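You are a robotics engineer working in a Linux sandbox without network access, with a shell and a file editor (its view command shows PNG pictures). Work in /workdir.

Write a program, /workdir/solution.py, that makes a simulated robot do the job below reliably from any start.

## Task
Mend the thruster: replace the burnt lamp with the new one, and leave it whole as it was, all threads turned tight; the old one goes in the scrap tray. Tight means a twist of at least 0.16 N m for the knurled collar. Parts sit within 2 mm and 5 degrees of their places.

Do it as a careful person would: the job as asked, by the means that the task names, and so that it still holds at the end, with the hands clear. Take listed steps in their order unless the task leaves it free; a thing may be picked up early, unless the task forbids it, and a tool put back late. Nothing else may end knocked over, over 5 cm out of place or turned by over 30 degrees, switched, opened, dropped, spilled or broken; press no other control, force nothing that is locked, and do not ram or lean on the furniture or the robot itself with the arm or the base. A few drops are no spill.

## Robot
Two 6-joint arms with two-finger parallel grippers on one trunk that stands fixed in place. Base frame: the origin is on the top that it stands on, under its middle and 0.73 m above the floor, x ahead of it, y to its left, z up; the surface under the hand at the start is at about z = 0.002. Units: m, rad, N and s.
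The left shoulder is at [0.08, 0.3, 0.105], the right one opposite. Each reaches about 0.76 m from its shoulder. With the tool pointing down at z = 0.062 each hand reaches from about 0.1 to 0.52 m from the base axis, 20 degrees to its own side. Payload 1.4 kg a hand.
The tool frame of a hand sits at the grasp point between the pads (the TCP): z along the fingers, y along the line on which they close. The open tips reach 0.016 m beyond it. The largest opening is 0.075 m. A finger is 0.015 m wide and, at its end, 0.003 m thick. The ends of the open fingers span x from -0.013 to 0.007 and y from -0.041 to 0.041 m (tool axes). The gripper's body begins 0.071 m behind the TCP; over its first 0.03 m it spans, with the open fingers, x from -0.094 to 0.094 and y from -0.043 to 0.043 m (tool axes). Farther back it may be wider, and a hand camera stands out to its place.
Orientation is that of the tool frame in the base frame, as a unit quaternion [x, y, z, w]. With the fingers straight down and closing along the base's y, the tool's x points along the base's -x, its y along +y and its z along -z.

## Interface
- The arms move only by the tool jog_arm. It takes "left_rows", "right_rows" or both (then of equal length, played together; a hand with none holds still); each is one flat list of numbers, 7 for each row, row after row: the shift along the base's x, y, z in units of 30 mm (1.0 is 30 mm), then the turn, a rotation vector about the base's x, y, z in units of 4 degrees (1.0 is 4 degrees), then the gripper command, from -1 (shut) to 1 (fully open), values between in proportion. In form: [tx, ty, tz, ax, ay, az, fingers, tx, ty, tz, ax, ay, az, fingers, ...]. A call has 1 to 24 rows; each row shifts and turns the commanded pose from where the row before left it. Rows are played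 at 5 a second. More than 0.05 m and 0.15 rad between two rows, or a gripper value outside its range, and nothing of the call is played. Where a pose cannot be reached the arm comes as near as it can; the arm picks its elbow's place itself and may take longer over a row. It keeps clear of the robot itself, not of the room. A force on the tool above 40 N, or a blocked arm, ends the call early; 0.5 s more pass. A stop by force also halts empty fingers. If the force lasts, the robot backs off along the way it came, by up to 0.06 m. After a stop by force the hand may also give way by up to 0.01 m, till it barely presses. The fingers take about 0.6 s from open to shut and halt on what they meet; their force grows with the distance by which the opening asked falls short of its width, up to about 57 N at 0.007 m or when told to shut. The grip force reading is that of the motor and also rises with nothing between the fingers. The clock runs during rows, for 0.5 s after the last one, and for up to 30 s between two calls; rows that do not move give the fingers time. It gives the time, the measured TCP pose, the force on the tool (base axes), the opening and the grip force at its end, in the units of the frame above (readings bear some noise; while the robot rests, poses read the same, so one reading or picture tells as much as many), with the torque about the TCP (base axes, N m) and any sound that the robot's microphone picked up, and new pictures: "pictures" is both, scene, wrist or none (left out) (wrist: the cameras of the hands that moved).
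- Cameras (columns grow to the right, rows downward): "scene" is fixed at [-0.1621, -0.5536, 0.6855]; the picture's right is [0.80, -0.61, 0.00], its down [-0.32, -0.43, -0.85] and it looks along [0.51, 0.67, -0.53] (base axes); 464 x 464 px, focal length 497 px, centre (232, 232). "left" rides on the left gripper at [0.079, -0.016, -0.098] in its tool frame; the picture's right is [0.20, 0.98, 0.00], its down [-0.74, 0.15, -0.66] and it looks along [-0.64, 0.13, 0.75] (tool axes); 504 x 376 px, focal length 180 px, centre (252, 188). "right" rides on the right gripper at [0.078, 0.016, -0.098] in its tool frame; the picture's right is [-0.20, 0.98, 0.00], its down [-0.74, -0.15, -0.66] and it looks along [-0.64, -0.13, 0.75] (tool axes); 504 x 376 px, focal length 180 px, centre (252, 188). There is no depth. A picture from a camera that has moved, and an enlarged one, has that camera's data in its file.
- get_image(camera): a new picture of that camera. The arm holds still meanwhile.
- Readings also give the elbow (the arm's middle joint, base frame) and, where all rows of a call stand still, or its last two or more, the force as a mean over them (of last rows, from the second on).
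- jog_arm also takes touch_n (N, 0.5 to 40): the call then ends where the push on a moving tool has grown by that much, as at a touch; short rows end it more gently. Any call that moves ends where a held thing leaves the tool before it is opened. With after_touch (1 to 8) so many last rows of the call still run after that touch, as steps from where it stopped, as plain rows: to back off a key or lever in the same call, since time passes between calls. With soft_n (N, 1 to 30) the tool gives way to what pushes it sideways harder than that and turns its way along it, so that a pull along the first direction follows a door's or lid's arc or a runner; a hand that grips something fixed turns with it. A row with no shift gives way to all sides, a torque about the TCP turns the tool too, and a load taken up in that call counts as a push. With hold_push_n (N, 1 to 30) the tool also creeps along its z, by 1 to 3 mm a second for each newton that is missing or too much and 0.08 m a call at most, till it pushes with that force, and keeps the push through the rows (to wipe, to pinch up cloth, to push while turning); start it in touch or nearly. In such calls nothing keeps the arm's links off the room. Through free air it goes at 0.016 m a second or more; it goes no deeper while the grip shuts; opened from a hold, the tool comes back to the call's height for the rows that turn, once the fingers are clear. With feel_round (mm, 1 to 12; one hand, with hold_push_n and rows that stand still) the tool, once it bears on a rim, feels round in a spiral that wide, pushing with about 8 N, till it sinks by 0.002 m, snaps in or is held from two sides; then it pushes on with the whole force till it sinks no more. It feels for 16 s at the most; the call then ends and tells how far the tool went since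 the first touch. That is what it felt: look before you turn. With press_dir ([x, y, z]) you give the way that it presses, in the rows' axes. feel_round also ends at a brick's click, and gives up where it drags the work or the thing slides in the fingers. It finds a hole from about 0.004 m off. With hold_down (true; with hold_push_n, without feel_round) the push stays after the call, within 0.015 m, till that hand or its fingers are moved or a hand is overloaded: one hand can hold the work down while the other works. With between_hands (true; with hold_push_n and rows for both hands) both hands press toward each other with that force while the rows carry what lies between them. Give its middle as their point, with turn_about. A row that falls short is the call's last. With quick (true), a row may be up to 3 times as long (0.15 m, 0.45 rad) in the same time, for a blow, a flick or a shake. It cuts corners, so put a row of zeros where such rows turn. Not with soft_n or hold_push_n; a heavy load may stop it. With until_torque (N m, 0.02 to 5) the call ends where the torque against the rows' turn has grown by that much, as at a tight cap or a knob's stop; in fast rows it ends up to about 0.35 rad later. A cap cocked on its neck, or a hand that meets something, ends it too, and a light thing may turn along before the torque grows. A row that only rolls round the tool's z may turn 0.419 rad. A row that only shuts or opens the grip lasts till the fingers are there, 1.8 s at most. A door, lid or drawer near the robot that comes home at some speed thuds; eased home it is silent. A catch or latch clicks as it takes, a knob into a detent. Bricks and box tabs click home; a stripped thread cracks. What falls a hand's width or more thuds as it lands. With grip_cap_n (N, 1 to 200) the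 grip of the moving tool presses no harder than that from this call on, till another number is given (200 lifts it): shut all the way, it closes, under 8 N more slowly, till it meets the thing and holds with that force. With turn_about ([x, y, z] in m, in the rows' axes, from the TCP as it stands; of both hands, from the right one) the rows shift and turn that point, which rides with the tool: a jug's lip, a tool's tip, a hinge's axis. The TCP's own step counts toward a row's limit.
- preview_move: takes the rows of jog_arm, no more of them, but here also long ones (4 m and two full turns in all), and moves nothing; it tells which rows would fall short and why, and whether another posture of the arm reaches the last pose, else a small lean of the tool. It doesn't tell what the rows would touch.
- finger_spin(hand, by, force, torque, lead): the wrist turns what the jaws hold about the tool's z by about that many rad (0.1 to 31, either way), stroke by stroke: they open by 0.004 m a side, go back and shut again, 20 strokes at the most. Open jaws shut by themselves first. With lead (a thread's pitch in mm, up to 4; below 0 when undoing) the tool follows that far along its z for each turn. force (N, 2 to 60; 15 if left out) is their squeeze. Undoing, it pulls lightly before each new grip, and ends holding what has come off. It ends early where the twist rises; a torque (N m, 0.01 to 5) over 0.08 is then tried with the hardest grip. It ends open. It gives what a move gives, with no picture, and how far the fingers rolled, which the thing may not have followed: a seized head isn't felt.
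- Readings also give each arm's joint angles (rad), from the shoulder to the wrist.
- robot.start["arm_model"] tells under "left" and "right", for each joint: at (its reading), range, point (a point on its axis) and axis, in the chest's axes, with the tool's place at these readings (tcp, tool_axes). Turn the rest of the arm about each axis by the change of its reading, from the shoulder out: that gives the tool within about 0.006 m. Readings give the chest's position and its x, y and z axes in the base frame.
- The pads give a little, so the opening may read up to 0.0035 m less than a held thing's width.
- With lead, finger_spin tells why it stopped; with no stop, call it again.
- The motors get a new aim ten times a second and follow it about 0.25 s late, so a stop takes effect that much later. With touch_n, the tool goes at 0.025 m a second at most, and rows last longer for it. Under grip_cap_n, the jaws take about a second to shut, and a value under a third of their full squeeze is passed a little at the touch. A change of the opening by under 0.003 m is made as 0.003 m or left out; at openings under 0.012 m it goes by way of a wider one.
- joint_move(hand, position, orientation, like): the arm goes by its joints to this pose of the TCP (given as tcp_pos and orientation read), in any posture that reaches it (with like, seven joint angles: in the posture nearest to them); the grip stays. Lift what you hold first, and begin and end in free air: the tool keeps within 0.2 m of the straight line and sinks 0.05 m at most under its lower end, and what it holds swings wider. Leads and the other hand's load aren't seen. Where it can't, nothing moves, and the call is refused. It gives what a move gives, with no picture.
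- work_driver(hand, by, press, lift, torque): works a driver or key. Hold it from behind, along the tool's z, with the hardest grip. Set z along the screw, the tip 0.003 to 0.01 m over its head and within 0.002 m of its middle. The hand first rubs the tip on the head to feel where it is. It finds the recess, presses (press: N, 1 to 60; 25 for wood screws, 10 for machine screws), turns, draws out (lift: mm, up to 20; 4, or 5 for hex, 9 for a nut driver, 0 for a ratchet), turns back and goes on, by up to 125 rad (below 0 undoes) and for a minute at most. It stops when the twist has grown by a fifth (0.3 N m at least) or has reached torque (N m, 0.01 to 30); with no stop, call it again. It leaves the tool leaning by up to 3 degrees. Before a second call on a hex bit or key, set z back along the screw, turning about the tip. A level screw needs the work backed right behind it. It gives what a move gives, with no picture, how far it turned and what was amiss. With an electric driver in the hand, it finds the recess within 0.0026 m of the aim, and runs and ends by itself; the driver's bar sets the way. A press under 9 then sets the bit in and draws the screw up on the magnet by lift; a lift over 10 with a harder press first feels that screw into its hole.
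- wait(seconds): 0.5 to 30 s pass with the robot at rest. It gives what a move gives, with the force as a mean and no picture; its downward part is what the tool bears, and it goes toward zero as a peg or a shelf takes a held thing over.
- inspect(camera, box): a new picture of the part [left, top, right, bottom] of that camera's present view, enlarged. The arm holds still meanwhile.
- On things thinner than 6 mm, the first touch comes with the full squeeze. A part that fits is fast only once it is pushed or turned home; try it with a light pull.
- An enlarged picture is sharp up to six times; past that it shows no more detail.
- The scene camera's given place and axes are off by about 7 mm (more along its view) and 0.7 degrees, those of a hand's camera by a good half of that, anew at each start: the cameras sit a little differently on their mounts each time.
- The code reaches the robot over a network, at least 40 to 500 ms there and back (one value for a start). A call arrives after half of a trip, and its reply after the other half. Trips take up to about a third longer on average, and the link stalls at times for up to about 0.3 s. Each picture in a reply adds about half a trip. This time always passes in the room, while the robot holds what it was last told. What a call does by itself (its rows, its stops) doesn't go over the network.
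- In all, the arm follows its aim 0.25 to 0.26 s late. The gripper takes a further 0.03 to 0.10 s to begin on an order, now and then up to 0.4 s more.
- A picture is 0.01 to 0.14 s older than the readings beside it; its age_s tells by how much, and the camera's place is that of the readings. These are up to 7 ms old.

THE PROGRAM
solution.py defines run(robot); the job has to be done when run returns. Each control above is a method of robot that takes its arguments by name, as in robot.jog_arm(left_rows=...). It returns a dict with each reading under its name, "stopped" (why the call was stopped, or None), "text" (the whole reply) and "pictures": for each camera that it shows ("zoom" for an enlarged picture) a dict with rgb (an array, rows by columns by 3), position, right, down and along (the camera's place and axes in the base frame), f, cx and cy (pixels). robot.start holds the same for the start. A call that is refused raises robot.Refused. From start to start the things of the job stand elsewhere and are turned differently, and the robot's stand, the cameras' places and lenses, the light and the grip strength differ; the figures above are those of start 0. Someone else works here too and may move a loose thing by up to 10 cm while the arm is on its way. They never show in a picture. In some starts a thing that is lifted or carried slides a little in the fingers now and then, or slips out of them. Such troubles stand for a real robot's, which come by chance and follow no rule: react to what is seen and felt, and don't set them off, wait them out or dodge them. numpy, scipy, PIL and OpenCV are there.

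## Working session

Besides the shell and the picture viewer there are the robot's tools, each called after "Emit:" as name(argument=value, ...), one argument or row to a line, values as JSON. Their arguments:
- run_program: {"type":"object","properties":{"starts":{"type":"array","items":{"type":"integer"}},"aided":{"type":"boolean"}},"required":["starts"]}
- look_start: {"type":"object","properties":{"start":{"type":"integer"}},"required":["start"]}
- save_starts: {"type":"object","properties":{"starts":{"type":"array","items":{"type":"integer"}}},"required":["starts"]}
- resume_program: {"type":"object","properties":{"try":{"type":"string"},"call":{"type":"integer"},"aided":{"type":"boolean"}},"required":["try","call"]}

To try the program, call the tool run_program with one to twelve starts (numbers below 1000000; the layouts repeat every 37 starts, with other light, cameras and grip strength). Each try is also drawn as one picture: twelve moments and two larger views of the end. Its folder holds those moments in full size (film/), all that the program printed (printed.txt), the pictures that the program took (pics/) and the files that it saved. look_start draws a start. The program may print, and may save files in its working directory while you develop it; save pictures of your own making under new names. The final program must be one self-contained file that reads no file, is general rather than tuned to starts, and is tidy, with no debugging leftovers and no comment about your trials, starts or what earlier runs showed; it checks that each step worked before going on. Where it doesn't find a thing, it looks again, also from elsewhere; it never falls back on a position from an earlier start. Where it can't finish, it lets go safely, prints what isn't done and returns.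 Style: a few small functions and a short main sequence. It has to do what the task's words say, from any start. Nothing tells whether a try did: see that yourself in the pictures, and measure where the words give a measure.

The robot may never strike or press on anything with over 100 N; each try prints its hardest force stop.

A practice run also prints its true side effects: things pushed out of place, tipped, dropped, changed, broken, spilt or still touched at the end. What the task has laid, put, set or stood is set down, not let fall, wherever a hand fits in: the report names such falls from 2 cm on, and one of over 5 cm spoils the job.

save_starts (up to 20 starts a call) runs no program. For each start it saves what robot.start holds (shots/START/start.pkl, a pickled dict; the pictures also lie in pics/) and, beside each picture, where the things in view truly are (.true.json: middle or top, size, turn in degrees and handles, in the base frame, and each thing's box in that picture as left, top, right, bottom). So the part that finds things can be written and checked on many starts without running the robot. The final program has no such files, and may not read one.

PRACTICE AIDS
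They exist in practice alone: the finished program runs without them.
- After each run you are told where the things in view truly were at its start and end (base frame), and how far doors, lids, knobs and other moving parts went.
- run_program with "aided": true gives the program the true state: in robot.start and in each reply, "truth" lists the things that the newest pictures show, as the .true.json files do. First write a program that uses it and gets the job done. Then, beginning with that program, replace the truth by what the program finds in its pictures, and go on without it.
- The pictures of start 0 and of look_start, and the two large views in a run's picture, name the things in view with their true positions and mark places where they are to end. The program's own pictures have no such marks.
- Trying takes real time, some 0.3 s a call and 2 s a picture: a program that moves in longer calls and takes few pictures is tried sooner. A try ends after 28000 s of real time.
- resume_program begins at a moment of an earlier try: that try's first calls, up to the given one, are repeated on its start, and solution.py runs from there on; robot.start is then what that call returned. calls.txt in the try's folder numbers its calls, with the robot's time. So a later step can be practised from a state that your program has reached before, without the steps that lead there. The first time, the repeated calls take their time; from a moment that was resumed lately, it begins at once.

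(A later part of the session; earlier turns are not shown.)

```bash
cd /workdir; sed -n 1,420p dev/prog.py
```

```text
"""Replaces the thruster's burnt lamp, with the left arm.

The arm's readings are off by degrees, so the hand camera takes its bearings from the ruling of the cutting mat.
The round parts are measured by laying their outlines on enlarged pictures, both at rest and in the hand.
A pose is a 4 x 4 matrix; that of a part sits at the middle of its foot, that of the neck at its top.
"""
from collections import namedtuple
from operator import itemgetter

import cv2
import numpy as np
from scipy.optimize import least_squares
from scipy.spatial.transform import Rotation as Rot

MAT_Z, CELL, PLATE_Z, NECK_Z, TRAY_FLOOR_Z, TRAVEL_Z = 0.002, 0.01, 0.016, 0.114, 0.0065, 0.178
UP = np.array([0.0, 0.0, 1.0])
PLAN = np.dstack(np.meshgrid(np.arange(0.05, 0.62, 0.002), np.arange(-0.2, 0.48, 0.002), 0.0, indexing="ij"))

# The hand, in the tool's axes. It leans outward at work, since the wrist can't point it straight down that high.
CAMERA_AT = np.array([0.0786, -0.0164, -0.0975])
CAMERA_AXES = Rot.from_quat([-0.2722, -0.2212, 0.5913, 0.7262]).as_matrix()
TIP_CORNER, PAD = np.array([0.005, 0.0015, 0.016]), np.array([0, 0, 0.016])
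HULL = np.array([(x, y, z) for x in np.linspace(-0.094, 0.094, 9) for y in (-0.045, 0, 0.045) for z in (-0.071, -0.13)]
                + [(x, y, -0.19) for x in (-0.08, 0) for y in (-0.04, 0.04)]
                + [t * CAMERA_AT + (1 - t) * PAD for t in (0.2, 0.4, 0.6, 0.8)])
OPEN, LEAN, LEANS = 0.075, np.radians(15), np.radians(range(-50, 51, 10))
WRIST, STRETCH, ELBOW = np.array([0, 0, -0.2]), 0.458, 0.075

# Where the hand goes to look round: distance and bearing from the shoulder, and spin.
LOOKOUTS = [(0.2, -5, 0), (0.2, -25, 0), (0.23, -55, 0), (0.3, -25, 0), (0.3, 0, 0), (0.22, -40, 90), (0.33, -45, 70),
            (0.32, -55, 0), (0.36, -35, 0), (0.3, -15, -70), (0.2, -20, -70), (0.17, 0, 0), (0.17, -20, 60)]

# Colours as log red/green, log blue/green and log brightness, each less the mat's, and how far they may stray.
RED = (1.3, -0.39, -0.2), (0.4, 0.25, 0.9)
ORANGE = (0.87, -1.0, -0.1), (0.3, 0.45, 0.9)
BRASS = (0.55, -1.2, -0.3), (0.25, 0.4, 0.9)
GREEN = (-0.55, -0.75, -0.75), (0.4, 0.3, 0.7)
CREAM = (0.33, -0.65, 0.55), (0.25, 0.45, 0.6)
PALE = (0.29, -0.35, 0.4), (0.2, 0.2, 0.7)
SOOT = (0.42, -0.5, -1.1), (0.25, 0.25, 0.6)

# Sections of the round parts, as (radius, height) from the foot's inside round the outside to the top's inside.
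LAMP = np.array([(0, 0), (9.95, 0), (9.95, 18.05), (9.7, 18.6), (0, 18.6)]) / 1000
CAGE = np.array([(10.5, 5), (10.5, 0), (15.05, 0), (15.05, 13.95), (13, 13.95)]) / 1000
DOME = np.array([(16.5, 5), (16.5, 0), (21.05, 0), (21.05, 3), (18.05, 3)]
                + [(18.05 * np.cos(a), 18.3 + 16.8 * np.sin(a)) for a in np.radians(range(0, 91, 5))]) / 1000
COLLAR = np.array([(23.1, 5), (23.1, 0), (27.5, 0), (27.5, 13.9), (26, 15.5), (18.25, 15.5), (18.25, 13)]) / 1000
HEAD = np.r_[COLLAR[:5], [(0.01805, 0.0155)], DOME[5:] + [0, 0.0075]]
NECK = np.array([(0, -8.1), (22, -8.1), (22, -1.1), (21, 0), (10.25, 0), (10.25, -5)]) / 1000
BODY = np.array([(27, -80), (27, -15), (22, -8)]) / 1000

# colours: by the height at which they show; grip: the pads' ends over the foot; seat: the foot over the neck's top in
# the whole thruster; rests: the tilts at which the part can lie when it has toppled.
Part = namedtuple("Part", "profile radius height colours grip seat rests")
PARTS = {
    "neck": Part(NECK, 0.022, 0, {-0.003: BRASS}, 0, 0, ()),
    "head": Part(HEAD, 0.0275, 0.043, {0.026: ORANGE}, 0, -0.0075, ()),
    "burnt lamp": Part(LAMP, 0.01, 0.0186, {0.01: SOOT}, 0.0115, -0.0083, (90,)),
    "new lamp": Part(LAMP, 0.01, 0.0186, {0.003: GREEN, 0.018: CREAM}, 0.012, -0.0083, (90, 180)),
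    "cage": Part(CAGE, 0.015, 0.022, {0.01: PALE}, 0.005, 0, (90, 170)),
    "dome": Part(DOME, 0.021, 0.035, {0.018: ORANGE}, 0.009, 0, (126, 156)),
    "collar": Part(COLLAR, 0.0275, 0.0155, {0.015: PALE}, 0.004, -0.0075, (90, 180)),
}
# The heights over the neck at which a part's foot is still well clear, and only just clear, of a close fit.
APPROACH = {"new lamp": (0.02, 0.003), "cage": (0.02, 0.013), "dome": (0.03, 0.018), "collar": (0.042, 0.008)}
COVERS = {"dome": "collar", "cage": "dome", "burnt lamp": "cage"}
THREAD = 0.006
SHARE = itemgetter(1)


class Trouble(Exception):
    """The job can't go on."""


class Missed(Exception):
    """A part is not where the hand needs it; the step has to begin again."""


# ---------------------------------------------------------------- geometry

def turn(rotvec):
    return Rot.from_rotvec(rotvec).as_matrix()


def frame(place, axes=np.eye(3)):
    pose = np.eye(4)
    pose[:3, :3], pose[:3, 3] = axes, place
    return pose


def camera_pose(picture):
    axes = np.transpose([picture["right"], picture["down"], picture["along"]])
    return frame(picture["position"], Rot.from_matrix(axes).as_matrix())


def apply(pose, points):
    return np.asarray(points) @ pose[:3, :3].T + pose[:3, 3]


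def gap(a, b):
    """The shift and the turn that lead from one pose to another."""
    return np.r_[b[:3, 3] - a[:3, 3], Rot.from_matrix(b[:3, :3] @ a[:3, :3].T).as_rotvec()]


def moved(pose, step):
    step = np.r_[step, 0, 0, 0]
    return frame(pose[:3, 3] + step[:3], turn(step[3:6]) @ pose[:3, :3])


def apart(a, b):
    return np.linalg.norm(np.asarray(a)[..., :2] - np.asarray(b)[..., :2], axis=-1)


def tilt(pose):
    return np.arccos(np.clip(pose[2, 2], -1, 1))


def resting(part, place, axes=np.eye(3)):
    """The pose of a part that is turned like this and touches a level top, with its middle over this place."""
    drop = np.r_[part.profile, [(0, part.height)]] @ [np.hypot(*axes[:2, 2]), -axes[2, 2]]
    return frame(place + UP * drop.max() - axes[:, 2] * [1, 1, 0] * part.height / 2, axes)


def level(part, pose):
    """The height of a part's lowest point."""
    return pose[2, 3] - resting(part, 0 * UP, pose[:3, :3])[2, 3]


def toppled(part, place, propped=False):
    """The ways in which a part may lie at this place; one that is propped up may lean, too."""
    return [resting(part, place, turn(UP * heading) @ turn([0, angle, 0]))
            for angle in np.radians(part.rests + (23, 157) * propped)
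            for heading in np.linspace(0, 2 * np.pi, int(24 * np.sin(angle) + 1), endpoint=False)]


def jostled(pose, hinge):
    """Poses near this one: higher, lower and tipped about the hinge."""
    return [moved(pose, [0, 0, rise, *angle * hinge]) for rise in np.linspace(-0.009, 0.009, 7)
            for angle in np.radians([0, -10, 10, -20, 20])]


# ---------------------------------------------------------------- pictures

def blur(image, sigma):
    return cv2.GaussianBlur(np.asarray(image, np.float32), (0, 0), sigma)


def lookup(image, uv):
    uv = uv.astype(np.float32)
    return cv2.remap(image, uv[..., 0], uv[..., 1], cv2.INTER_LINEAR)


def peaks(values, places, spacing, least):
    """The places of the three highest peaks, the highest first."""
    top = (values == cv2.dilate(values, np.ones((spacing, spacing)))) & (values > least)
    return places[top][np.argsort(-values[top])[:3]]


class View:
    """A picture and the pose of its camera; first is the first view from the same place."""

    def __init__(self, picture, pose):
        self.rgb, self.f, self.pose, self.first = picture["rgb"], picture["f"], pose, self
        self.centre = np.array([picture["cx"], picture["cy"]]) - 0.5
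        self.size = np.array(self.rgb.shape[1::-1])

    def ray(self, uv):
        return self.pose[:3, :3] @ np.r_[(uv - self.centre) / self.f, 1]

    def pixel(self, points):
        local = (np.asarray(points) - self.pose[:3, 3]) @ self.pose[:3, :3]
        return local[..., :2] / np.maximum(local[..., 2:], 1e-3) * self.f + self.centre

    def sample(self, image, points):
        return lookup(np.asarray(image, np.float32), self.pixel(points))

    def mat(self):
        r, g, b = np.moveaxis(blur(self.rgb, 1.5), -1, 0)
        return (b > 1.22 * r) & (b > 1.06 * g) & (g > 1.04 * r) & (b > 30)

    def likeness(self, colour):
        logs = np.log(blur(self.rgb, 0.6) + 8)
        r, g, b = np.moveaxis(logs - np.median(logs[self.mat()], axis=0), -1, 0)
        return np.exp(-(((np.dstack([r - g, b - g, (r + g + b) / 3]) - colour[0]) / colour[1]) ** 2).sum(-1))

    def changes(self, points):
        """Which points of a grid look other than at first. Only the picture's top counts; below are the fingers."""
        views = self, self.first
        now, then = (view.sample(np.log(blur(view.rgb, 1) + 20), points) for view in views)
        inside = np.all([abs(view.pixel(points) / view.size - [0.5, 0.2]) < [0.49, 0.19] for view in views], (0, -1))
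        return inside & (np.maximum(now - cv2.dilate(then, None), cv2.erode(then, None) - now).max(-1) > 0.2)


def fit_to_ruling(view, origin):
    """Refines the view's pose on the mat's ruling; origin is a crossing of two bold lines.
    Returns how far the bold lines lie from where origin puts them, or None without a sure fit."""
    mask = cv2.erode(view.mat().astype(np.float32), np.ones((5, 5)))
    grey = np.log(view.rgb.sum(-1) + 30.0)
    lines = mask * np.clip(grey - blur(grey * mask, view.f / 45) / (blur(mask, view.f / 45) + 1e-6), -0.15, 0.25)
    ahead = (view.pose[:3, 3] + 0.3 * view.pose[2, 3] * view.pose[:3, 2])[:2]
    middle = origin + np.round((ahead - origin) / (5 * CELL)) * 5 * CELL
    ticks = np.arange(-240, 240) * CELL / 8
    offsets = np.meshgrid(ticks, ticks, indexing="ij")
    plane = np.dstack([offsets[0] + middle[0], offsets[1] + middle[1], 0 * offsets[0] + MAT_Z])
    k, nodes = 2 * np.pi / CELL, plane[4::8, 4::8]

    def phase(step, where):
        eye, rays = view.pose[:3, 3] + step[:3], (nodes[where] - view.pose[:3, 3]) @ turn(step[3:]).T
        return k * (eye + rays * (MAT_Z - eye[2]) / rays[:, 2:] - nodes[where])[:, :2]

    for rough in (True, True, False, False):
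        flat, seen = view.sample(lines, plane), view.sample(mask, plane)
        good = blur(seen, 6)[4::8, 4::8] > 0.6
        if good.sum() < 60:
            return None
        waves = np.dstack([(blur(flat * np.cos(k * a), 7) - 1j * blur(flat * np.sin(k * a), 7))[4::8, 4::8] * good
                           for a in offsets])
        if rough:  # the change of phase between neighbouring cells doesn't wrap round
            i, j = np.nonzero(good[:-1, :-1])
            near, far = (np.r_[i, i], np.r_[j, j]), (np.r_[i + 1, i], np.r_[j, j + 1])
            wave = waves[far] * waves[near].conj()
            weight, first = np.abs(wave) ** 0.5, np.zeros(6)
            miss = lambda s: np.r_[(weight * (phase(s, far) - phase(s, near) - np.angle(wave))).ravel(), 100 * s[:2]]
        else:
            wave = waves[good]
            wave = wave / np.maximum(np.abs(wave), np.percentile(np.abs(wave), 70) + 1e-9)
            mean = np.angle(wave.sum(0))
            weight, first = np.abs(wave), np.r_[mean / k, 0, 0, 0, 0]
            miss = lambda s: (weight * (phase(s, good) - mean - np.angle(wave / np.exp(1j * mean)))).ravel()
        weight = np.minimum(weight / (np.percentile(weight, 70) + 1e-9), 1)
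        fit = least_squares(miss, first, loss="cauchy", f_scale=0.05 if rough else 0.15, x_scale=[0.2] * 3 + [1] * 3)
        view.pose = moved(view.pose, fit.x)
    if (np.abs(wave.sum(0)) < 0.85 * np.abs(wave).sum(0)).any():
        return None
    flat, inner = view.sample(blur(lines, 1.3), plane), cv2.erode(np.float32(seen > 0.9), np.ones((7, 7)))
    fifths = lambda image: image[::8].sum(1).reshape(-1, 5).sum(0)
    ridges = [fifths((2 * f - np.roll(f, 3, 0) - np.roll(f, -3, 0)) * w) / (fifths(w) + 1)
              for f, w in ((flat, inner), (flat.T, inner.T))]
    return ((np.argmax(np.multiply(ridges, [1.15, 1, 1, 1, 1]), axis=1) + 2) % 5 - 2) * CELL


def fingertip(view, point):
    """The line of sight to the dark fingertip near this point; nan where it merges with what lies behind it."""
    blue = cv2.resize(blur(view.rgb[..., 2], 0.7), None, fx=4, fy=4, interpolation=cv2.INTER_CUBIC)
    rows, columns = (np.indices(blue.shape) - 1.5) / 4
    tip = view.pixel(point) + [0, 15]
    for reach in (60, 14):
        near = (abs(columns - tip[0]) < reach) & (abs(rows - tip[1]) < reach)
        dark = near & (blue <= np.percentile(blue[near], [4, 60]).mean())
        _, labels, stats, _ = cv2.connectedComponentsWithStats(dark.astype(np.uint8))
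        finger = labels == 1 + stats[1:, 4].argmax()
        top = rows[finger].min()
        tip = np.array([columns[finger & (rows < top + 2.5)].mean(), top])
    return view.ray(tip) if top > rows[near].min() + 3 else np.full(3, np.nan)


def eye_from(sightings, tips):
    """The camera's place on the hand, once each fingertip has been sighted alike against two backgrounds."""
    rays = []
    for seen in np.swapaxes(sightings, 0, 1):
        alike = max(np.linalg.norm(seen[:, None] - seen, axis=-1) < 0.002, key=np.sum)
        if alike.sum() < 2:
            return None
        rays.append(seen[alike].mean(0))
    depth, miss = np.linalg.lstsq(np.c_[-rays[0], rays[1]], tips[1] - tips[0], rcond=None)[:2]
    return tips.mean(0) - depth @ rays / 2 if miss.sum() < 0.003 ** 2 else None


def hidden(profile, points, eye):
    """Which points, given like the eye in a part's axes, lie behind that part."""
    outer = profile[profile[:, 0].argmax():profile[:, 1].argmax() + 1]
    way = (eye - points) / np.linalg.norm(eye - points, axis=1, keepdims=True)
    path = points[:, None] + way[:, None] * np.geomspace(0.001, 0.164, 58)[:, None]
    solid = np.interp(path[..., 2], outer[:, 1], outer[:, 0], left=0, right=0)
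    return (np.hypot(path[..., 0], path[..., 1]) < solid - 0.0002).any(1)


def outline(profile, eye):
    """Points on a round part's rims and flanks as the eye sees them, with their directions, in the part's axes."""
    bearing, distance = np.arctan2(eye[1], eye[0]), np.hypot(*eye[:2])
    ring = lambda r, z, a: np.c_[r * np.cos(a + bearing), r * np.sin(a + bearing), z + 0 * a]
    sides = np.diff(profile, axis=0)
    ways, points, tangents = sides / np.linalg.norm(sides, axis=1, keepdims=True), [], []
    for (r, z), side, last, way in zip(profile[1:], sides[1:], ways, ways[1:]):
        n = round(np.hypot(*side) * 1000)
        a = np.linspace(0, 2 * np.pi, int(r * 6000), endpoint=False)
        facing = [dz * (distance * np.cos(a) - r) > dr * (eye[2] - z) for dr, dz in (last, way)]
        a = a[(facing[0] != facing[1]) | (last @ way < 0.98)]
        points.append(ring(r, z, a))
        tangents.append(ring(1, 0, a + np.pi / 2))
        grazing = (r + (eye[2] - z) * way[0] / way[1]) / distance if way[1] > 0 else 1
        for sign in (-1, 1) if n and abs(grazing) < 1 else ():
            t, a = (np.arange(n) + 0.5) / n, np.full(n, sign * np.arccos(grazing))
            points.append(ring(r + side[0] * t, z + side[1] * t, a))
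            tangents.append(ring(*way, a))
    return np.vstack(points), np.vstack(tangents)


def trace(view, profile, pose, others):
    """An outline as far as the view shows it: its points in the part's axes, their pixels and normals."""
    eye = view.pose[:3, 3]
    points, tangents = outline(profile, apply(np.linalg.inv(pose), eye))
    uv = view.pixel(apply(pose, points))
    along = view.pixel(apply(pose, points + 1e-4 * tangents)) - uv
    seen = ((uv > 2) & (uv < view.size - 3)).all(1)
    for other, place in [(profile, pose), *others]:
        back = np.linalg.inv(place)
        seen &= ~hidden(other, apply(back @ pose, points), apply(back, eye))
    normals = along[:, ::-1] * [1, -1] / np.linalg.norm(along, axis=1, keepdims=True)
    return points[seen], uv[seen], normals[seen]


def edges(view, sigma, uv, normals):
    """The change of colour across an outline, at a row of pixels for each point; the mat's ruling doesn't count."""
    soft = blur(np.sqrt(view.rgb + 10.0) * 20, sigma)
    amid_mat = cv2.erode(cv2.dilate(np.float32(view.mat()), np.ones((9, 9))), np.ones((19, 19)))
    across, down = (lookup(cv2.Sobel(soft, cv2.CV_32F, *way) / 8, uv) for way in ((1, 0), (0, 1)))
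    nx, ny = normals.T[:, :, None, None]
    square, aslant = np.linalg.norm([across * nx + down * ny, down * nx - across * ny], axis=-1)
    return np.maximum(square - 0.7 * aslant, 0) * sigma * (1 - lookup(amid_mat, uv))


def snap(view, profile, guess, others, loose):
    """Draws an outline onto the nearest edges; only a loose part may rise or tilt.
    Returns its pose and the share of the outline that was found."""
    posed = lambda s: moved(guess, [*0.01 * s[:3] * [1, 1, loose], *0.1 * loose * guess[:3, :2] @ s[3:]])
    pose, step = guess, np.zeros(5)
    for window in (5, 3, 2, 1.5):
        points, uv, normals = trace(view, profile, pose, others)
        if len(points) < 40:
            return guess, 0
        offsets = np.arange(-window, window + 0.01, 0.125)
        strength = edges(view, 1.0, uv[:, None] + normals[:, None] * offsets[:, None], normals)
        best = (strength * np.exp(-0.5 * (offsets / window) ** 2 * (window > 2))).argmax(1)
        peak = strength.max(1) * (best > 0) * (best < len(offsets) - 1)
        goal, weight = uv + normals * offsets[best, None], np.clip(peak / 4 - 0.4, 0, 1)
        miss = lambda s: ((view.pixel(apply(posed(s), points)) - goal) * normals).sum(1)
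        step = least_squares(lambda s: np.r_[weight * miss(s), 0.5 * s], step, loss="cauchy", f_scale=0.25 * window).x
        pose = posed(step)
    return pose, np.mean(np.minimum(3 * weight, 1) * (abs(miss(step)) < 0.8))


def rough_fits(view, profile, guess, reach, others):
    """The poses within reach of the guess at which an outline about meets the picture's edges, and how well."""
    points, _, normals = trace(view, profile, guess, others)
    if len(points) < 40:
        return []
    ticks = np.linspace(-reach, reach, 49)
    shifts = np.dstack(np.meshgrid(ticks, ticks, 0))
    pace = max(1.5, reach / 24 * view.f / np.linalg.norm(guess[:3, 3] - view.pose[:3, 3]))
    strength = edges(view, pace, view.pixel(apply(guess, points)[:, None] + shifts.reshape(-1, 3)), normals)
    match = (strength / (strength + 6)).mean(0).reshape(49, 49)
    return [(moved(guess, top[:3]), top[3]) for top in peaks(match, np.dstack([shifts, match]), 5, 0.7 * match.max())]


def fit_part(view, profile, guesses, reach, others, loose):
    """The pose near any of the guesses that suits the picture best, and the share of its outline that was found."""
    rough = sorted((fit for guess in guesses for fit in rough_fits(view, profile, guess, reach, others)), key=SHARE)
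    return max((snap(view, profile, start, others, loose) for start, _ in [(guesses[0], 0)] + rough[-8:]), key=SHARE)


def believable(view, part, guess, pose, share):
    """Whether a fit is sure enough, and leaves the part on the level where it was guessed. A fit that topples it
    needs more, and a sight of its rims: seen edge-on, an outline is a mere box, which any corner suits."""
    sight = pose[:3, 3] - view.pose[:3, 3]
    edge_on = abs(sight @ pose[:3, 2]) < 0.15 * np.linalg.norm(sight)
    sure = share >= 0.5 and not edge_on if tilt(pose) > tilt(guess) + 0.5 else share >= 0.4
    return sure and abs(level(part, pose) - level(part, guess)) < 0.012


def coloured_spots(view, part, z, cells):
    """The places, among these cells of PLAN, where patches of the part's colours and size suggest that it stands or
    lies at this height. Patches that are new come first, then islands, which have mat or tray all round them."""
    plane = PLAN + UP * (z + part.height / 2)
    ground = view.sample(view.mat() | (view.likeness(RED) > 0.2), plane)
    _, labels, boxes, _ = cv2.connectedComponentsWithStats(np.uint8(ground < 0.5))
    islands = (boxes[labels, 2:4].max(-1) * 0.002 < 2 * (part.radius + part.height)) & (z < NECK_Z / 2)
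    flats = [view.sample(view.likeness(colour), PLAN + UP * (z + height)) for height, colour in part.colours.items()]
    patches = np.min([blur(flat, part.radius * 300) - blur(flat, part.radius * 900) for flat in flats], 0)
    merits = [blur(view.changes(plane) * sum(flats), part.radius * 400),
              patches + blur(islands * (1 + 4 * sum(flats)), part.radius * 400)]
    return np.vstack([peaks(merit, PLAN + UP * z, 15, np.where(cells, 0.03, np.inf)) for merit in merits])


def right_way_round(view, name, pose):
    """The outlines of the new lamp and the cage fit either way round; the lamp's foot is green, the cage's is smooth."""
    ends = np.array([0, PARTS[name].profile[:, 1].max()])
    near = np.linalg.norm(apply(pose, np.outer(ends, UP)) - view.pose[:3, 3], axis=1).argmin()
    ring = [(0.0075 * np.cos(a), 0.0075 * np.sin(a), ends[near]) for a in np.linspace(0, 2 * np.pi, 96)]
    if name == "cage":
        shades = view.sample(np.log(blur(view.rgb.sum(-1) + 1, 1)), apply(pose, [ring]))[0]
        foot = np.median(abs(shades - np.roll(shades, 3))) < 0.07
    else:
        r, g, b = view.sample(blur(view.rgb, 3), apply(pose, [[UP * ends[near]]]))[0, 0]
        foot = g > 1.25 * r
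    return pose if foot == (near == 0) else pose @ frame(ends[1] * UP, turn([np.pi, 0, 0]))


def tray_in(view):
    """The middle of the tray's floor, if the view shows the whole tray."""
    red = view.sample(view.likeness(RED), PLAN + UP * 0.013) > 0.3
    for blob in cv2.findContours(red.astype(np.uint8), cv2.RETR_EXTERNAL, cv2.CHAIN_APPROX_NONE)[0]:
        (column, row), sides, _ = cv2.minAreaRect(blob)
        if 0.072 < min(sides) * 0.002 < 0.125 and 0.092 < max(sides) * 0.002 < 0.145:
            return PLAN[round(row), round(column)] + UP * TRAY_FLOOR_Z
    return None


# ---------------------------------------------------------------- the arm

class Arm:
    """The arm's kinematics."""

    def __init__(self, model, chest):
        self.used = np.any(model["axis"], axis=1)
        axes, points, self.home, self.range = (np.array(model[k])[self.used] for k in ("axis", "point", "at", "range"))
        self.axes, self.points = axes / np.linalg.norm(axes, axis=1, keepdims=True), points + chest
        self.tool = frame(np.add(model["tcp"], chest), Rot.from_matrix(np.transpose(model["tool_axes"])).as_matrix())

    def chain(self, q):
```

```bash
cd /workdir; sed -n 420,820p dev/prog.py
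```

```text
    def chain(self, q):
        pose, links = np.eye(4), []
        for axis, point, angle in zip(self.axes, self.points, q - self.home):
            links.append((pose[:3, :3] @ axis, apply(pose, point)))
            axes = turn(axis * angle)
            pose = pose @ frame(point - axes @ point, axes)
        return pose @ self.tool, links

    def pose(self, q):
        return self.chain(q)[0]

    def motors(self, q):
        return np.array([point for _, point in self.chain(q)[1]])

    def joints(self, pose, q):
        for _ in range(30):
            now, links = self.chain(q)
            jacobian = np.array([np.r_[np.cross(axis, now[:3, 3] - point), axis] for axis, point in links]).T
            step = np.linalg.solve(jacobian, gap(now, pose))
            q = q + step * min(1, 0.4 / (np.abs(step).max() + 1e-12))
            q[2] = max(q[2], 0.5)  # the elbow keeps its bend
            if np.abs(step).max() < 1e-4:
                break
        return q


class Hand:
    """The left hand in the mat's frame. q are the joints as read, aim as commanded; bias makes either true."""

    def __init__(self, robot):
        self.robot, self.arm = robot, Arm(robot.start["arm_model"]["left"], robot.start["chest position"])
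        self.shoulder, self.mount = self.arm.points[0, :2], frame(CAMERA_AT, CAMERA_AXES)
        self.lens, self.origin = robot.start["pictures"]["left"], None
        self.bias, self.jaws, self.idle, self.held_width, self.blocked = np.zeros(6), 1.0, 0.0, 0.0, False
        self.read(robot.start)
        self.aim, self.camera_to_tool = self.q, np.linalg.inv(camera_pose(self.lens)) @ self.pose

    def read(self, reply):
        pose = frame(reply["left_tcp_pos"], Rot.from_quat(reply["left_orientation"]).as_matrix())
        self.q = self.arm.joints(pose, np.array(reply["left_joint angles"])[self.arm.used])
        self.width, self.force, self.torque = reply["left_width"], reply["left_force"][2], reply["left_ft_torque"][2]

    @property
    def pose(self):
        return self.arm.pose(self.q + self.bias)

    @property
    def goal(self):
        return self.arm.pose(self.aim + self.bias)

    def stance(self, place, spin=0.0, lean=LEAN):
        """The pose with the pads' ends at this place, leaning outward and then spun about the vertical."""
        out = place[:2] - self.shoulder
        axes = turn(UP * (np.arctan2(out[1], out[0]) + spin)) @ turn([0, np.pi - lean, 0])
        return frame(place - axes @ PAD, axes)

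    def overhead(self, pose):
        """The way-point over a pose: high enough to clear the thruster, and not too near the shoulder."""
        pad = apply(pose, PAD)
        outward = (pad[:2] - self.shoulder) * max(0, 0.17 / apart(pad, self.shoulder) - 1)
        return moved(pose, [*outward, max(0, TRAVEL_Z - pad[2])])

    def route(self, pose):
        """The stops on the way to a pose: over the thruster if it is far, unwinding the hand if it is a wide turn."""
        shift, spin = np.linalg.norm(gap(self.pose, pose).reshape(2, 3) * [[1, 1, 0], [1, 1, 1]], axis=1)
        stops = [self.overhead(self.pose), self.overhead(pose)] if shift > 0.02 or spin > 0.5 else []
        if spin > 1.6:
            stops.insert(1, self.stance((apply(stops[0], PAD) + apply(stops[1], PAD)) / 2))
        return stops + [pose]

    def too_far(self, pose):
        return np.linalg.norm(apply(pose, WRIST) - [*self.shoulder, self.arm.points[1, 2]]) > STRETCH

    def can_reach(self, pose):
        if self.too_far(pose):
            return False
        q = self.arm.joints(pose, self.arm.home) - self.bias
        return (q > self.arm.range[:, 0] + 0.03).all() and (q < self.arm.range[:, 1] - 0.03).all()

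    def reach(self, pose, near):
        """The joint readings for this pose; the tool leans farther outward where the arm's limits demand it."""
        q = near + self.bias
        for _ in range(300):
            if not self.too_far(pose):
                q = self.arm.joints(pose, q)
                if q[3] - self.bias[3] < self.arm.range[3, 1] - 0.015:
                    return q - self.bias
            out = np.r_[apply(pose, WRIST)[:2] - self.shoulder, 0]
            pose = moved(pose, np.r_[0, 0, 0, 0.005 * np.cross(out, UP) / np.linalg.norm(out)])
        raise Trouble("a place is out of reach")

    def rows(self, poses, fine=True):
        """A row for each pose, or several for a long step if they are to be fine, and the aim at their end."""
        rows, aim = [], self.aim
        for pose in poses:
            last, aim = self.arm.pose(aim), self.reach(pose, aim)
            step = gap(last, self.arm.pose(aim))
            n = fine * int(max(np.linalg.norm(step[:3]) / 0.04, np.linalg.norm(step[3:]) / 0.14)) + 1
            rows += [*step[:3] / n / 0.03, *np.degrees(step[3:]) / n / 4, self.jaws] * n
        return [float(x) for x in rows], aim

    def meets_body(self, pose):
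        """Asks the robot whether the arm would come within a centimetre of its own body on the way down to a pose."""
        pose = moved(pose, [*0.01 * (self.shoulder - pose[:2, 3]) / apart(self.shoulder, pose[:2, 3]), -0.003])
        rows, _ = self.rows(self.route(moved(pose, UP * 0.04)) + [pose], fine=False)
        return "robot's body" in self.robot.preview_move(left_rows=rows)["text"]

    def follow(self, poses, rest=0, **options):
        """Goes through the poses and rests for some rows. Returns whether the arm got through."""
        rows, self.aim = self.rows(poses)
        rows += [0.0, 0.0, 0.0, 0.0, 0.0, 0.0, float(self.jaws)] * rest
        for first in range(0, len(rows), 7 * 24):
            reply = self.robot.jog_arm(left_rows=rows[first:first + 7 * 24], pictures="none", **options)
            self.read(reply)
            slipped = self.width < self.held_width - 0.005
            if slipped or reply["stopped"] or "out of reach" in reply["text"]:
                self.aim, self.blocked = self.q, "left the tool" not in reply["text"]
                if slipped:
                    self.grip(self.held_width + 0.013)
                    raise Missed("it slipped out of the fingers")
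                return False
        return True

    def move(self, pose, pace=0.025):
        start, self.aim = self.pose, self.q
        step = gap(start, pose)
        n = int(max(np.linalg.norm(step[:3]) / pace, np.linalg.norm(step[3:]) / 0.11)) + 1
        through = self.follow([moved(start, step * (i + 1) / n) for i in range(n)], rest=1)
        self.idle += 0.2 * through * (self.force - self.idle)
        return through

    def travel(self, pose):
        for stop in self.route(pose):
            for tries in range(3):
                if np.abs(gap(self.pose, stop)).max() < 0.002 or self.move(stop):
                    break
                if self.blocked or tries == 2:
                    raise Trouble("the arm was stopped on its way")

    def swing(self, centre, angle, rise=0.0, **options):
        """Turns the hand about the vertical through centre; it rises during the first rows."""
        start, n = moved(self.goal, -centre), int(abs(angle) / 0.12) + 1
        return self.follow([frame(centre + UP * rise * min(1, i / 3), turn(UP * angle * i / n)) @ start
                            for i in range(1, n + 1)], **options)

    def settle(self, pose, within=0.0007, watch=False):
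        """Makes up for what the soft joints fall short, unless something is in the way.
        The joints' play doesn't show in their readings, so for a close fit the camera has to watch."""
        for _ in range(10):
            if watch:
                self.look()
            miss = gap(self.pose, pose)
            there = np.hypot(*miss[:2]) < within and abs(miss[2]) < 0.001 and np.linalg.norm(miss[3:]) < 0.015
            if there or self.force > self.idle + 8:
                return
            self.follow([moved(self.goal, 0.8 * miss)])

    def steer(self, pose, step, patience=2):
        """Goes straight up or down to the pose, step by step, till something bears against it so many times.
        Returns the height that is left."""
        way = np.sign(gap(self.pose, pose)[2])
        load = way * (self.idle - self.force)
        for _ in range(60):
            miss = gap(self.pose, pose)
            if way * miss[2] < 0 or patience == 0:
                break
            ahead = 0 if load > 3 else way * min(step, max(0.002, way * miss[2] / 2))
            if not self.follow([moved(self.goal, np.r_[0.5 * miss[:2], ahead, 0.3 * miss[3:]])]):
                break
            load = way * (self.idle - self.force)
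            patience -= load > 3 and way * (miss[2] - gap(self.pose, pose)[2]) < 0.0007
        return way * gap(self.pose, pose)[2]

    def grip(self, width, force=20):
        self.jaws, self.held_width = 2 * min(width, OPEN) / OPEN - 1, 0.0
        self.follow([], rest=4, grip_cap_n=force)

    def view(self, picture):
        self.q = self.arm.joints(camera_pose(picture) @ self.camera_to_tool, self.q)
        return View(picture, self.pose @ self.mount)

    def look(self):
        """A whole picture; where it shows enough of the mat, it corrects the hand's pose."""
        view = self.view(self.robot.get_image(camera="left")["pictures"]["left"])
        off = fit_to_ruling(view, np.zeros(2) if self.origin is None else self.origin)
        view.sure = off is not None
        if not view.sure:
            view.pose = self.pose @ self.mount
            return view
        if self.origin is None:
            self.origin, off = off, 0
        view.pose[:2, 3] -= off
        self.bias = self.arm.joints(view.pose @ np.linalg.inv(self.mount), self.q + self.bias) - self.q
        return view

    def zoom(self, points):
        """An enlarged picture that takes in these points."""
        whole = View(self.lens, self.pose @ self.mount)
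        uv = whole.pixel(points)
        half = whole.size / 2 * np.clip((np.ptp(uv, axis=0) / whole.size).max(), 1 / 6, 1)
        middle = np.clip((uv.min(0) + uv.max(0)) / 2, half, whole.size - half)
        box = [round(x) for x in np.r_[middle - half, middle + half]]
        return self.view(self.robot.inspect(camera="left", box=box)["pictures"]["zoom"])

    def find_eye(self, sightings):
        """Adds a sighting of the fingertips to the earlier ones. Returns the camera's place, if they tell it."""
        view = self.zoom(apply(self.pose, [PAD + [0, y, 0] for y in (-0.06, 0.06)]))
        view.pose = frame(CAMERA_AT, CAMERA_AXES)
        tips = (TIP_CORNER + [0, self.width / 2, 0]) * [[1, -1, 1], [1, 1, 1]]
        sightings.append([fingertip(view, tip) for tip in tips])
        return eye_from(sightings, tips)


# ---------------------------------------------------------------- the bench

class Bench:
    """Where the things are: at has the parts' poses, stack names those on the thruster, hold is the held one's pose
    in the tool's axes, and bare marks the cells of PLAN that were seen as bare mat."""

    def __init__(self, hand):
        self.hand, self.at, self.tray = hand, {}, None
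        self.stack, self.held, self.hold = ["neck", "burnt lamp", "cage", "dome", "collar"], None, None
        self.bare, self.first_views = np.zeros(PLAN.shape[:2], bool), {}

    def place(self, name):
        return self.at[name][:3, 3]

    def seat(self, name):
        return self.place("neck") + UP * PARTS[name].seat

    def lying(self):
        return [name for name in self.at if self.place(name)[2] < NECK_Z / 2]

    def by_plate(self, name, place):
        """Whether a part at this place may be on the thruster's base plate, or lean on it."""
        return bool("neck" in self.at and place[2] < NECK_Z / 2
                    and apart(place, self.place("neck")) < 0.07 + PARTS[name].radius)

    def outward(self, name):
        """The direction away from the thruster for a part by its plate, and zero for any other."""
        away = (self.place(name) - self.place("neck")) * [1, 1, 0]
        return away / np.linalg.norm(away) if self.by_plate(name, self.place(name)) else 0 * away

    def move_thruster(self, place):
        for name in self.stack:
            self.at[name] = frame([*place[:2], self.place(name)[2] if name in self.at else NECK_Z + PARTS[name].seat])

    def measure(self, name, reach=0.005, guess=None, loose=False, rivals=()):
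        """Looks for a part near its last place or a guess, and notes where it is. Returns whether it was there.
        Where the guess fits poorly, the rivals are tried, and for a loose part the poses next to it."""
        hand, part = self.hand, PARTS[name]
        if self.held:
            self.at[self.held] = hand.pose @ self.hold
        guess = self.at[name] if guess is None else guess
        rim = (part.radius + reach) * np.array([(np.cos(a), np.sin(a), 0) for a in np.arange(0, 6.2, 0.5)])
        view = hand.zoom(apply(guess, np.r_[rim - UP * 0.004, rim + UP * (part.height + 0.002)]))
        others = [(PARTS[other].profile, pose) for other, pose in self.at.items()
                  if other != name and apart(pose[:3, 3], guess[:3, 3]) < 0.08]
        if self.by_plate(name, guess[:3, 3]):
            others.append((BODY, self.at["neck"]))
        pose, share = fit_part(view, part.profile, [guess], reach, others, loose)
        rivals = [*rivals, *jostled(guess, hand.pose[:3, 1])] if loose else rivals
        if rivals and share < 0.52:
            pose, share = max((pose, share), fit_part(view, part.profile, rivals, reach, others, True), key=SHARE)
        if not believable(view, part, guess, pose, share):
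            return False
        self.at[name] = pose
        if name == self.held:
            self.hold = np.linalg.inv(hand.pose) @ pose
        elif (name == "new lamp" and rivals) or (name == "cage" and tilt(pose) > 0.15):
            self.at[name] = right_way_round(view, name, pose)
        return True

    def corners(self):
        """The near right and the far left corner of the mat, with a margin. The leaflet and the wall stand there."""
        rows, columns = self.bare.sum(1), self.bare.sum(0)
        mat = PLAN[rows > rows.max() / 5][:, columns > columns.max() / 5, :2]
        return mat[0, 0] - 0.05, mat[-1, -1] + 0.05

    def vacant(self, name):
        """The cells of PLAN, short of the leaflet and the wall, that no other part takes."""
        others = [apart(PLAN, self.place(other)) > 0.024 for other in self.lying() if other != name]
        return np.all([(PLAN[..., :2] < self.corners()[1]).all(-1), *others], axis=0)

    def room(self, pose):
        """How far the hand, and its camera's line of sight, stay from all but the things between the fingers."""
        hull, (near, far) = apply(pose, HULL), self.corners()
        lying = [(self.place(name), 0.03, 0.05) for name in self.lying()] + [(self.tray, 0.06, 0.03)]
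        neck = self.place("neck")
        columns = [(neck, 0.03, 0.165), (neck, 0.06, 0.04), (self.hand.shoulder, 0.045, 0.2)]
        columns += [column for column in lying if apart(column[0], apply(pose, PAD)) > 0.025]
        gaps = [apart(hull[hull[:, 2] < top], middle).min(initial=1) - radius for middle, radius, top in columns]
        return min(*gaps, *far - hull[:, :2].max(0), hull[hull[:, 2] < 0.1, 1].min(initial=1) - near[1])

    def ease(self, pose):
        """The room for the whole arm, up to 25 mm, on its way down to a pose on the bench; -1 where it can't go."""
        hand = self.hand
        if apply(pose, HULL)[:, 2].min() < 0.009 or not all(map(hand.can_reach, (pose, moved(pose, UP * 0.035)))):
            return -1
        low, high = (hand.arm.motors(hand.reach(stop, hand.arm.home)) for stop in (pose, hand.overhead(pose)))
        elbow = self.corners()[1][1] - ELBOW - max(low[2, 1], high[2, 1])
        wrist = max(apart(low[4], self.place("neck")) - 0.1, 3 * (low[4, 2] - 0.175))
        return min(self.room(pose), elbow, wrist, 0.025)

    def best_spin(self, place):
        """The hand's spin for work at this place."""
        spins = np.radians(range(-105, 106, 15)) if place[2] < NECK_Z / 2 else [0]
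        return max(spins, key=lambda spin: self.ease(self.hand.stance(place + UP * 0.005, spin)) - 0.003 * abs(spin))

    def lose(self, name):
        """Forgets where a part is, so that it will be searched for; the collar can't stray from its thread."""
        if name != "collar" or name not in self.stack:
            self.at.pop(name, None)
            self.stack = [other for other in self.stack if other != name]

    def see_held(self):
        """Measures the held part. Returns whether it sits in the fingers about as it was meant to."""
        meant = np.linalg.inv(self.hand.stance(UP * PARTS[self.held].grip))
        return (self.measure(self.held, 0.005, loose=True) and -0.0025 < self.hold[2, 3] - meant[2, 3] < 0.005
                and np.linalg.norm(self.hold[:3, 2] - meant[:3, 2]) < 0.14)

    def carrying(self, place, spin=0.0, lean=None):
        """The hand's pose that has the held part's foot at this place.
        Unless the hand's lean is given, it rights the part as far as it safely can."""
        axes = self.hand.stance(place, spin, LEAN if lean is None else lean)[:3, :3]
        if lean is None:
            axes = turn(np.clip(np.cross(axes @ self.hold[:3, 2], UP), -0.25, 0.25)) @ axes
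        return frame(place - axes @ self.hold[:3, 3], axes)

    def lookouts(self):
        """Views of the bench from one place after another."""
        for number, (radius, *angles) in enumerate(LOOKOUTS):
            bearing, spin, lean = np.radians([*angles, 12])
            out = radius * np.array([np.cos(bearing), np.sin(bearing)])
            self.hand.travel(self.hand.stance(np.r_[self.hand.shoulder + out, 0.185], spin, lean))
            view = self.hand.look()
            if view.sure:
                self.bare |= view.sample(view.mat(), PLAN + UP * MAT_Z) > 0.5
                view.first = self.first_views.setdefault(number, view)
                yield view

    def spot_thruster(self, view, name):
        """Tries the places at which the view shows the colour of this part of the thruster."""
        spots = coloured_spots(view, PARTS[name], NECK_Z + PARTS[name].seat, self.vacant(name))
        found = any(self.measure(name, 0.014, frame(spot)) for spot in spots)
        if found:
            self.move_thruster(self.at.pop(name)[:3, 3])
        return found

    def spot(self, view, name):
        """Tries the places at which the view shows a loose part's colours, and then the thruster's top."""
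        part, cells = PARTS[name], self.vacant(name)
        if "neck" not in self.at:
            return any(self.measure(name, 0.014, frame(spot)) for spot in coloured_spots(view, part, MAT_Z, cells))
        neck, eye = self.place("neck"), view.pose[:3, 3]
        sights = np.array([PLAN + (eye - PLAN) * height / eye[2] for height in np.arange(0.02, 0.14, 0.01)])
        for spot in coloured_spots(view, part, MAT_Z, cells & (apart(sights, neck).min(0) > 0.025)):
            propped = self.by_plate(name, spot)
            if propped:
                spot[2] = (MAT_Z + PLATE_Z) / 2
            elif self.tray is not None and apart(spot, self.tray) < 0.04:
                spot[2] = TRAY_FLOOR_Z
            if self.measure(name, 0.014, frame(spot), propped, toppled(part, spot, propped)):
                return True
        aloft = [neck] if name == "collar" else coloured_spots(view, part, NECK_Z, apart(PLAN, neck) < 0.02)
        return any(self.measure(name, 0.014, frame(spot), True, toppled(part, spot)) for spot in aloft)

    def search(self, name):
        if not any(self.spot(view, name) for view in self.lookouts()):
            raise Trouble(f"the {name} is nowhere to be seen")

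    def search_thruster(self):
        marks = ["head"] if "collar" in self.stack else [name for name in ("dome", "neck") if name in self.stack]
        if not any(self.spot_thruster(view, name) for view in self.lookouts() for name in marks):
            raise Trouble("the thruster is nowhere to be seen")

    def search_tray(self):
        self.tray = next((tray for tray in map(tray_in, self.lookouts()) if tray is not None), None)
        if self.tray is None:
            raise Trouble("the scrap tray is nowhere to be seen")

    def free_spots(self):
        """Places on the bare mat with room for a part and the hand, the best and nearest to the thruster first."""
        bare = cv2.morphologyEx(self.bare.astype(np.uint8), cv2.MORPH_CLOSE, np.ones((4, 4)))
        for name in set(self.at) - {self.held}:
            bare[apart(PLAN, self.place(name)) < 0.035] = 0
        bare[apart(PLAN, self.tray) < 0.06] = 0
        clear = cv2.distanceTransform(bare, cv2.DIST_L2, 5)[::5, ::5] * 0.002
        spots = PLAN[::5, ::5] + UP * MAT_Z
        usable = (clear > 0.04) & (abs(apart(spots, self.hand.shoulder) - 0.33) < 0.11)
        if not usable.any():
            raise Trouble("the mat has no room for a part")
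        merits = [min(free, 0.055) + min(self.room(self.hand.stance(spot + UP * 0.005)), 0.04) / 2
                  - 0.05 * apart(spot, self.place("neck")) for spot, free in zip(spots[usable], clear[usable])]
        return spots[usable][np.argsort(merits)[::-1]]


# ---------------------------------------------------------------- the job

def survey(bench):
    """Finds the camera's place on the hand, the thruster, the new lamp, the tray and the bare mat."""
```

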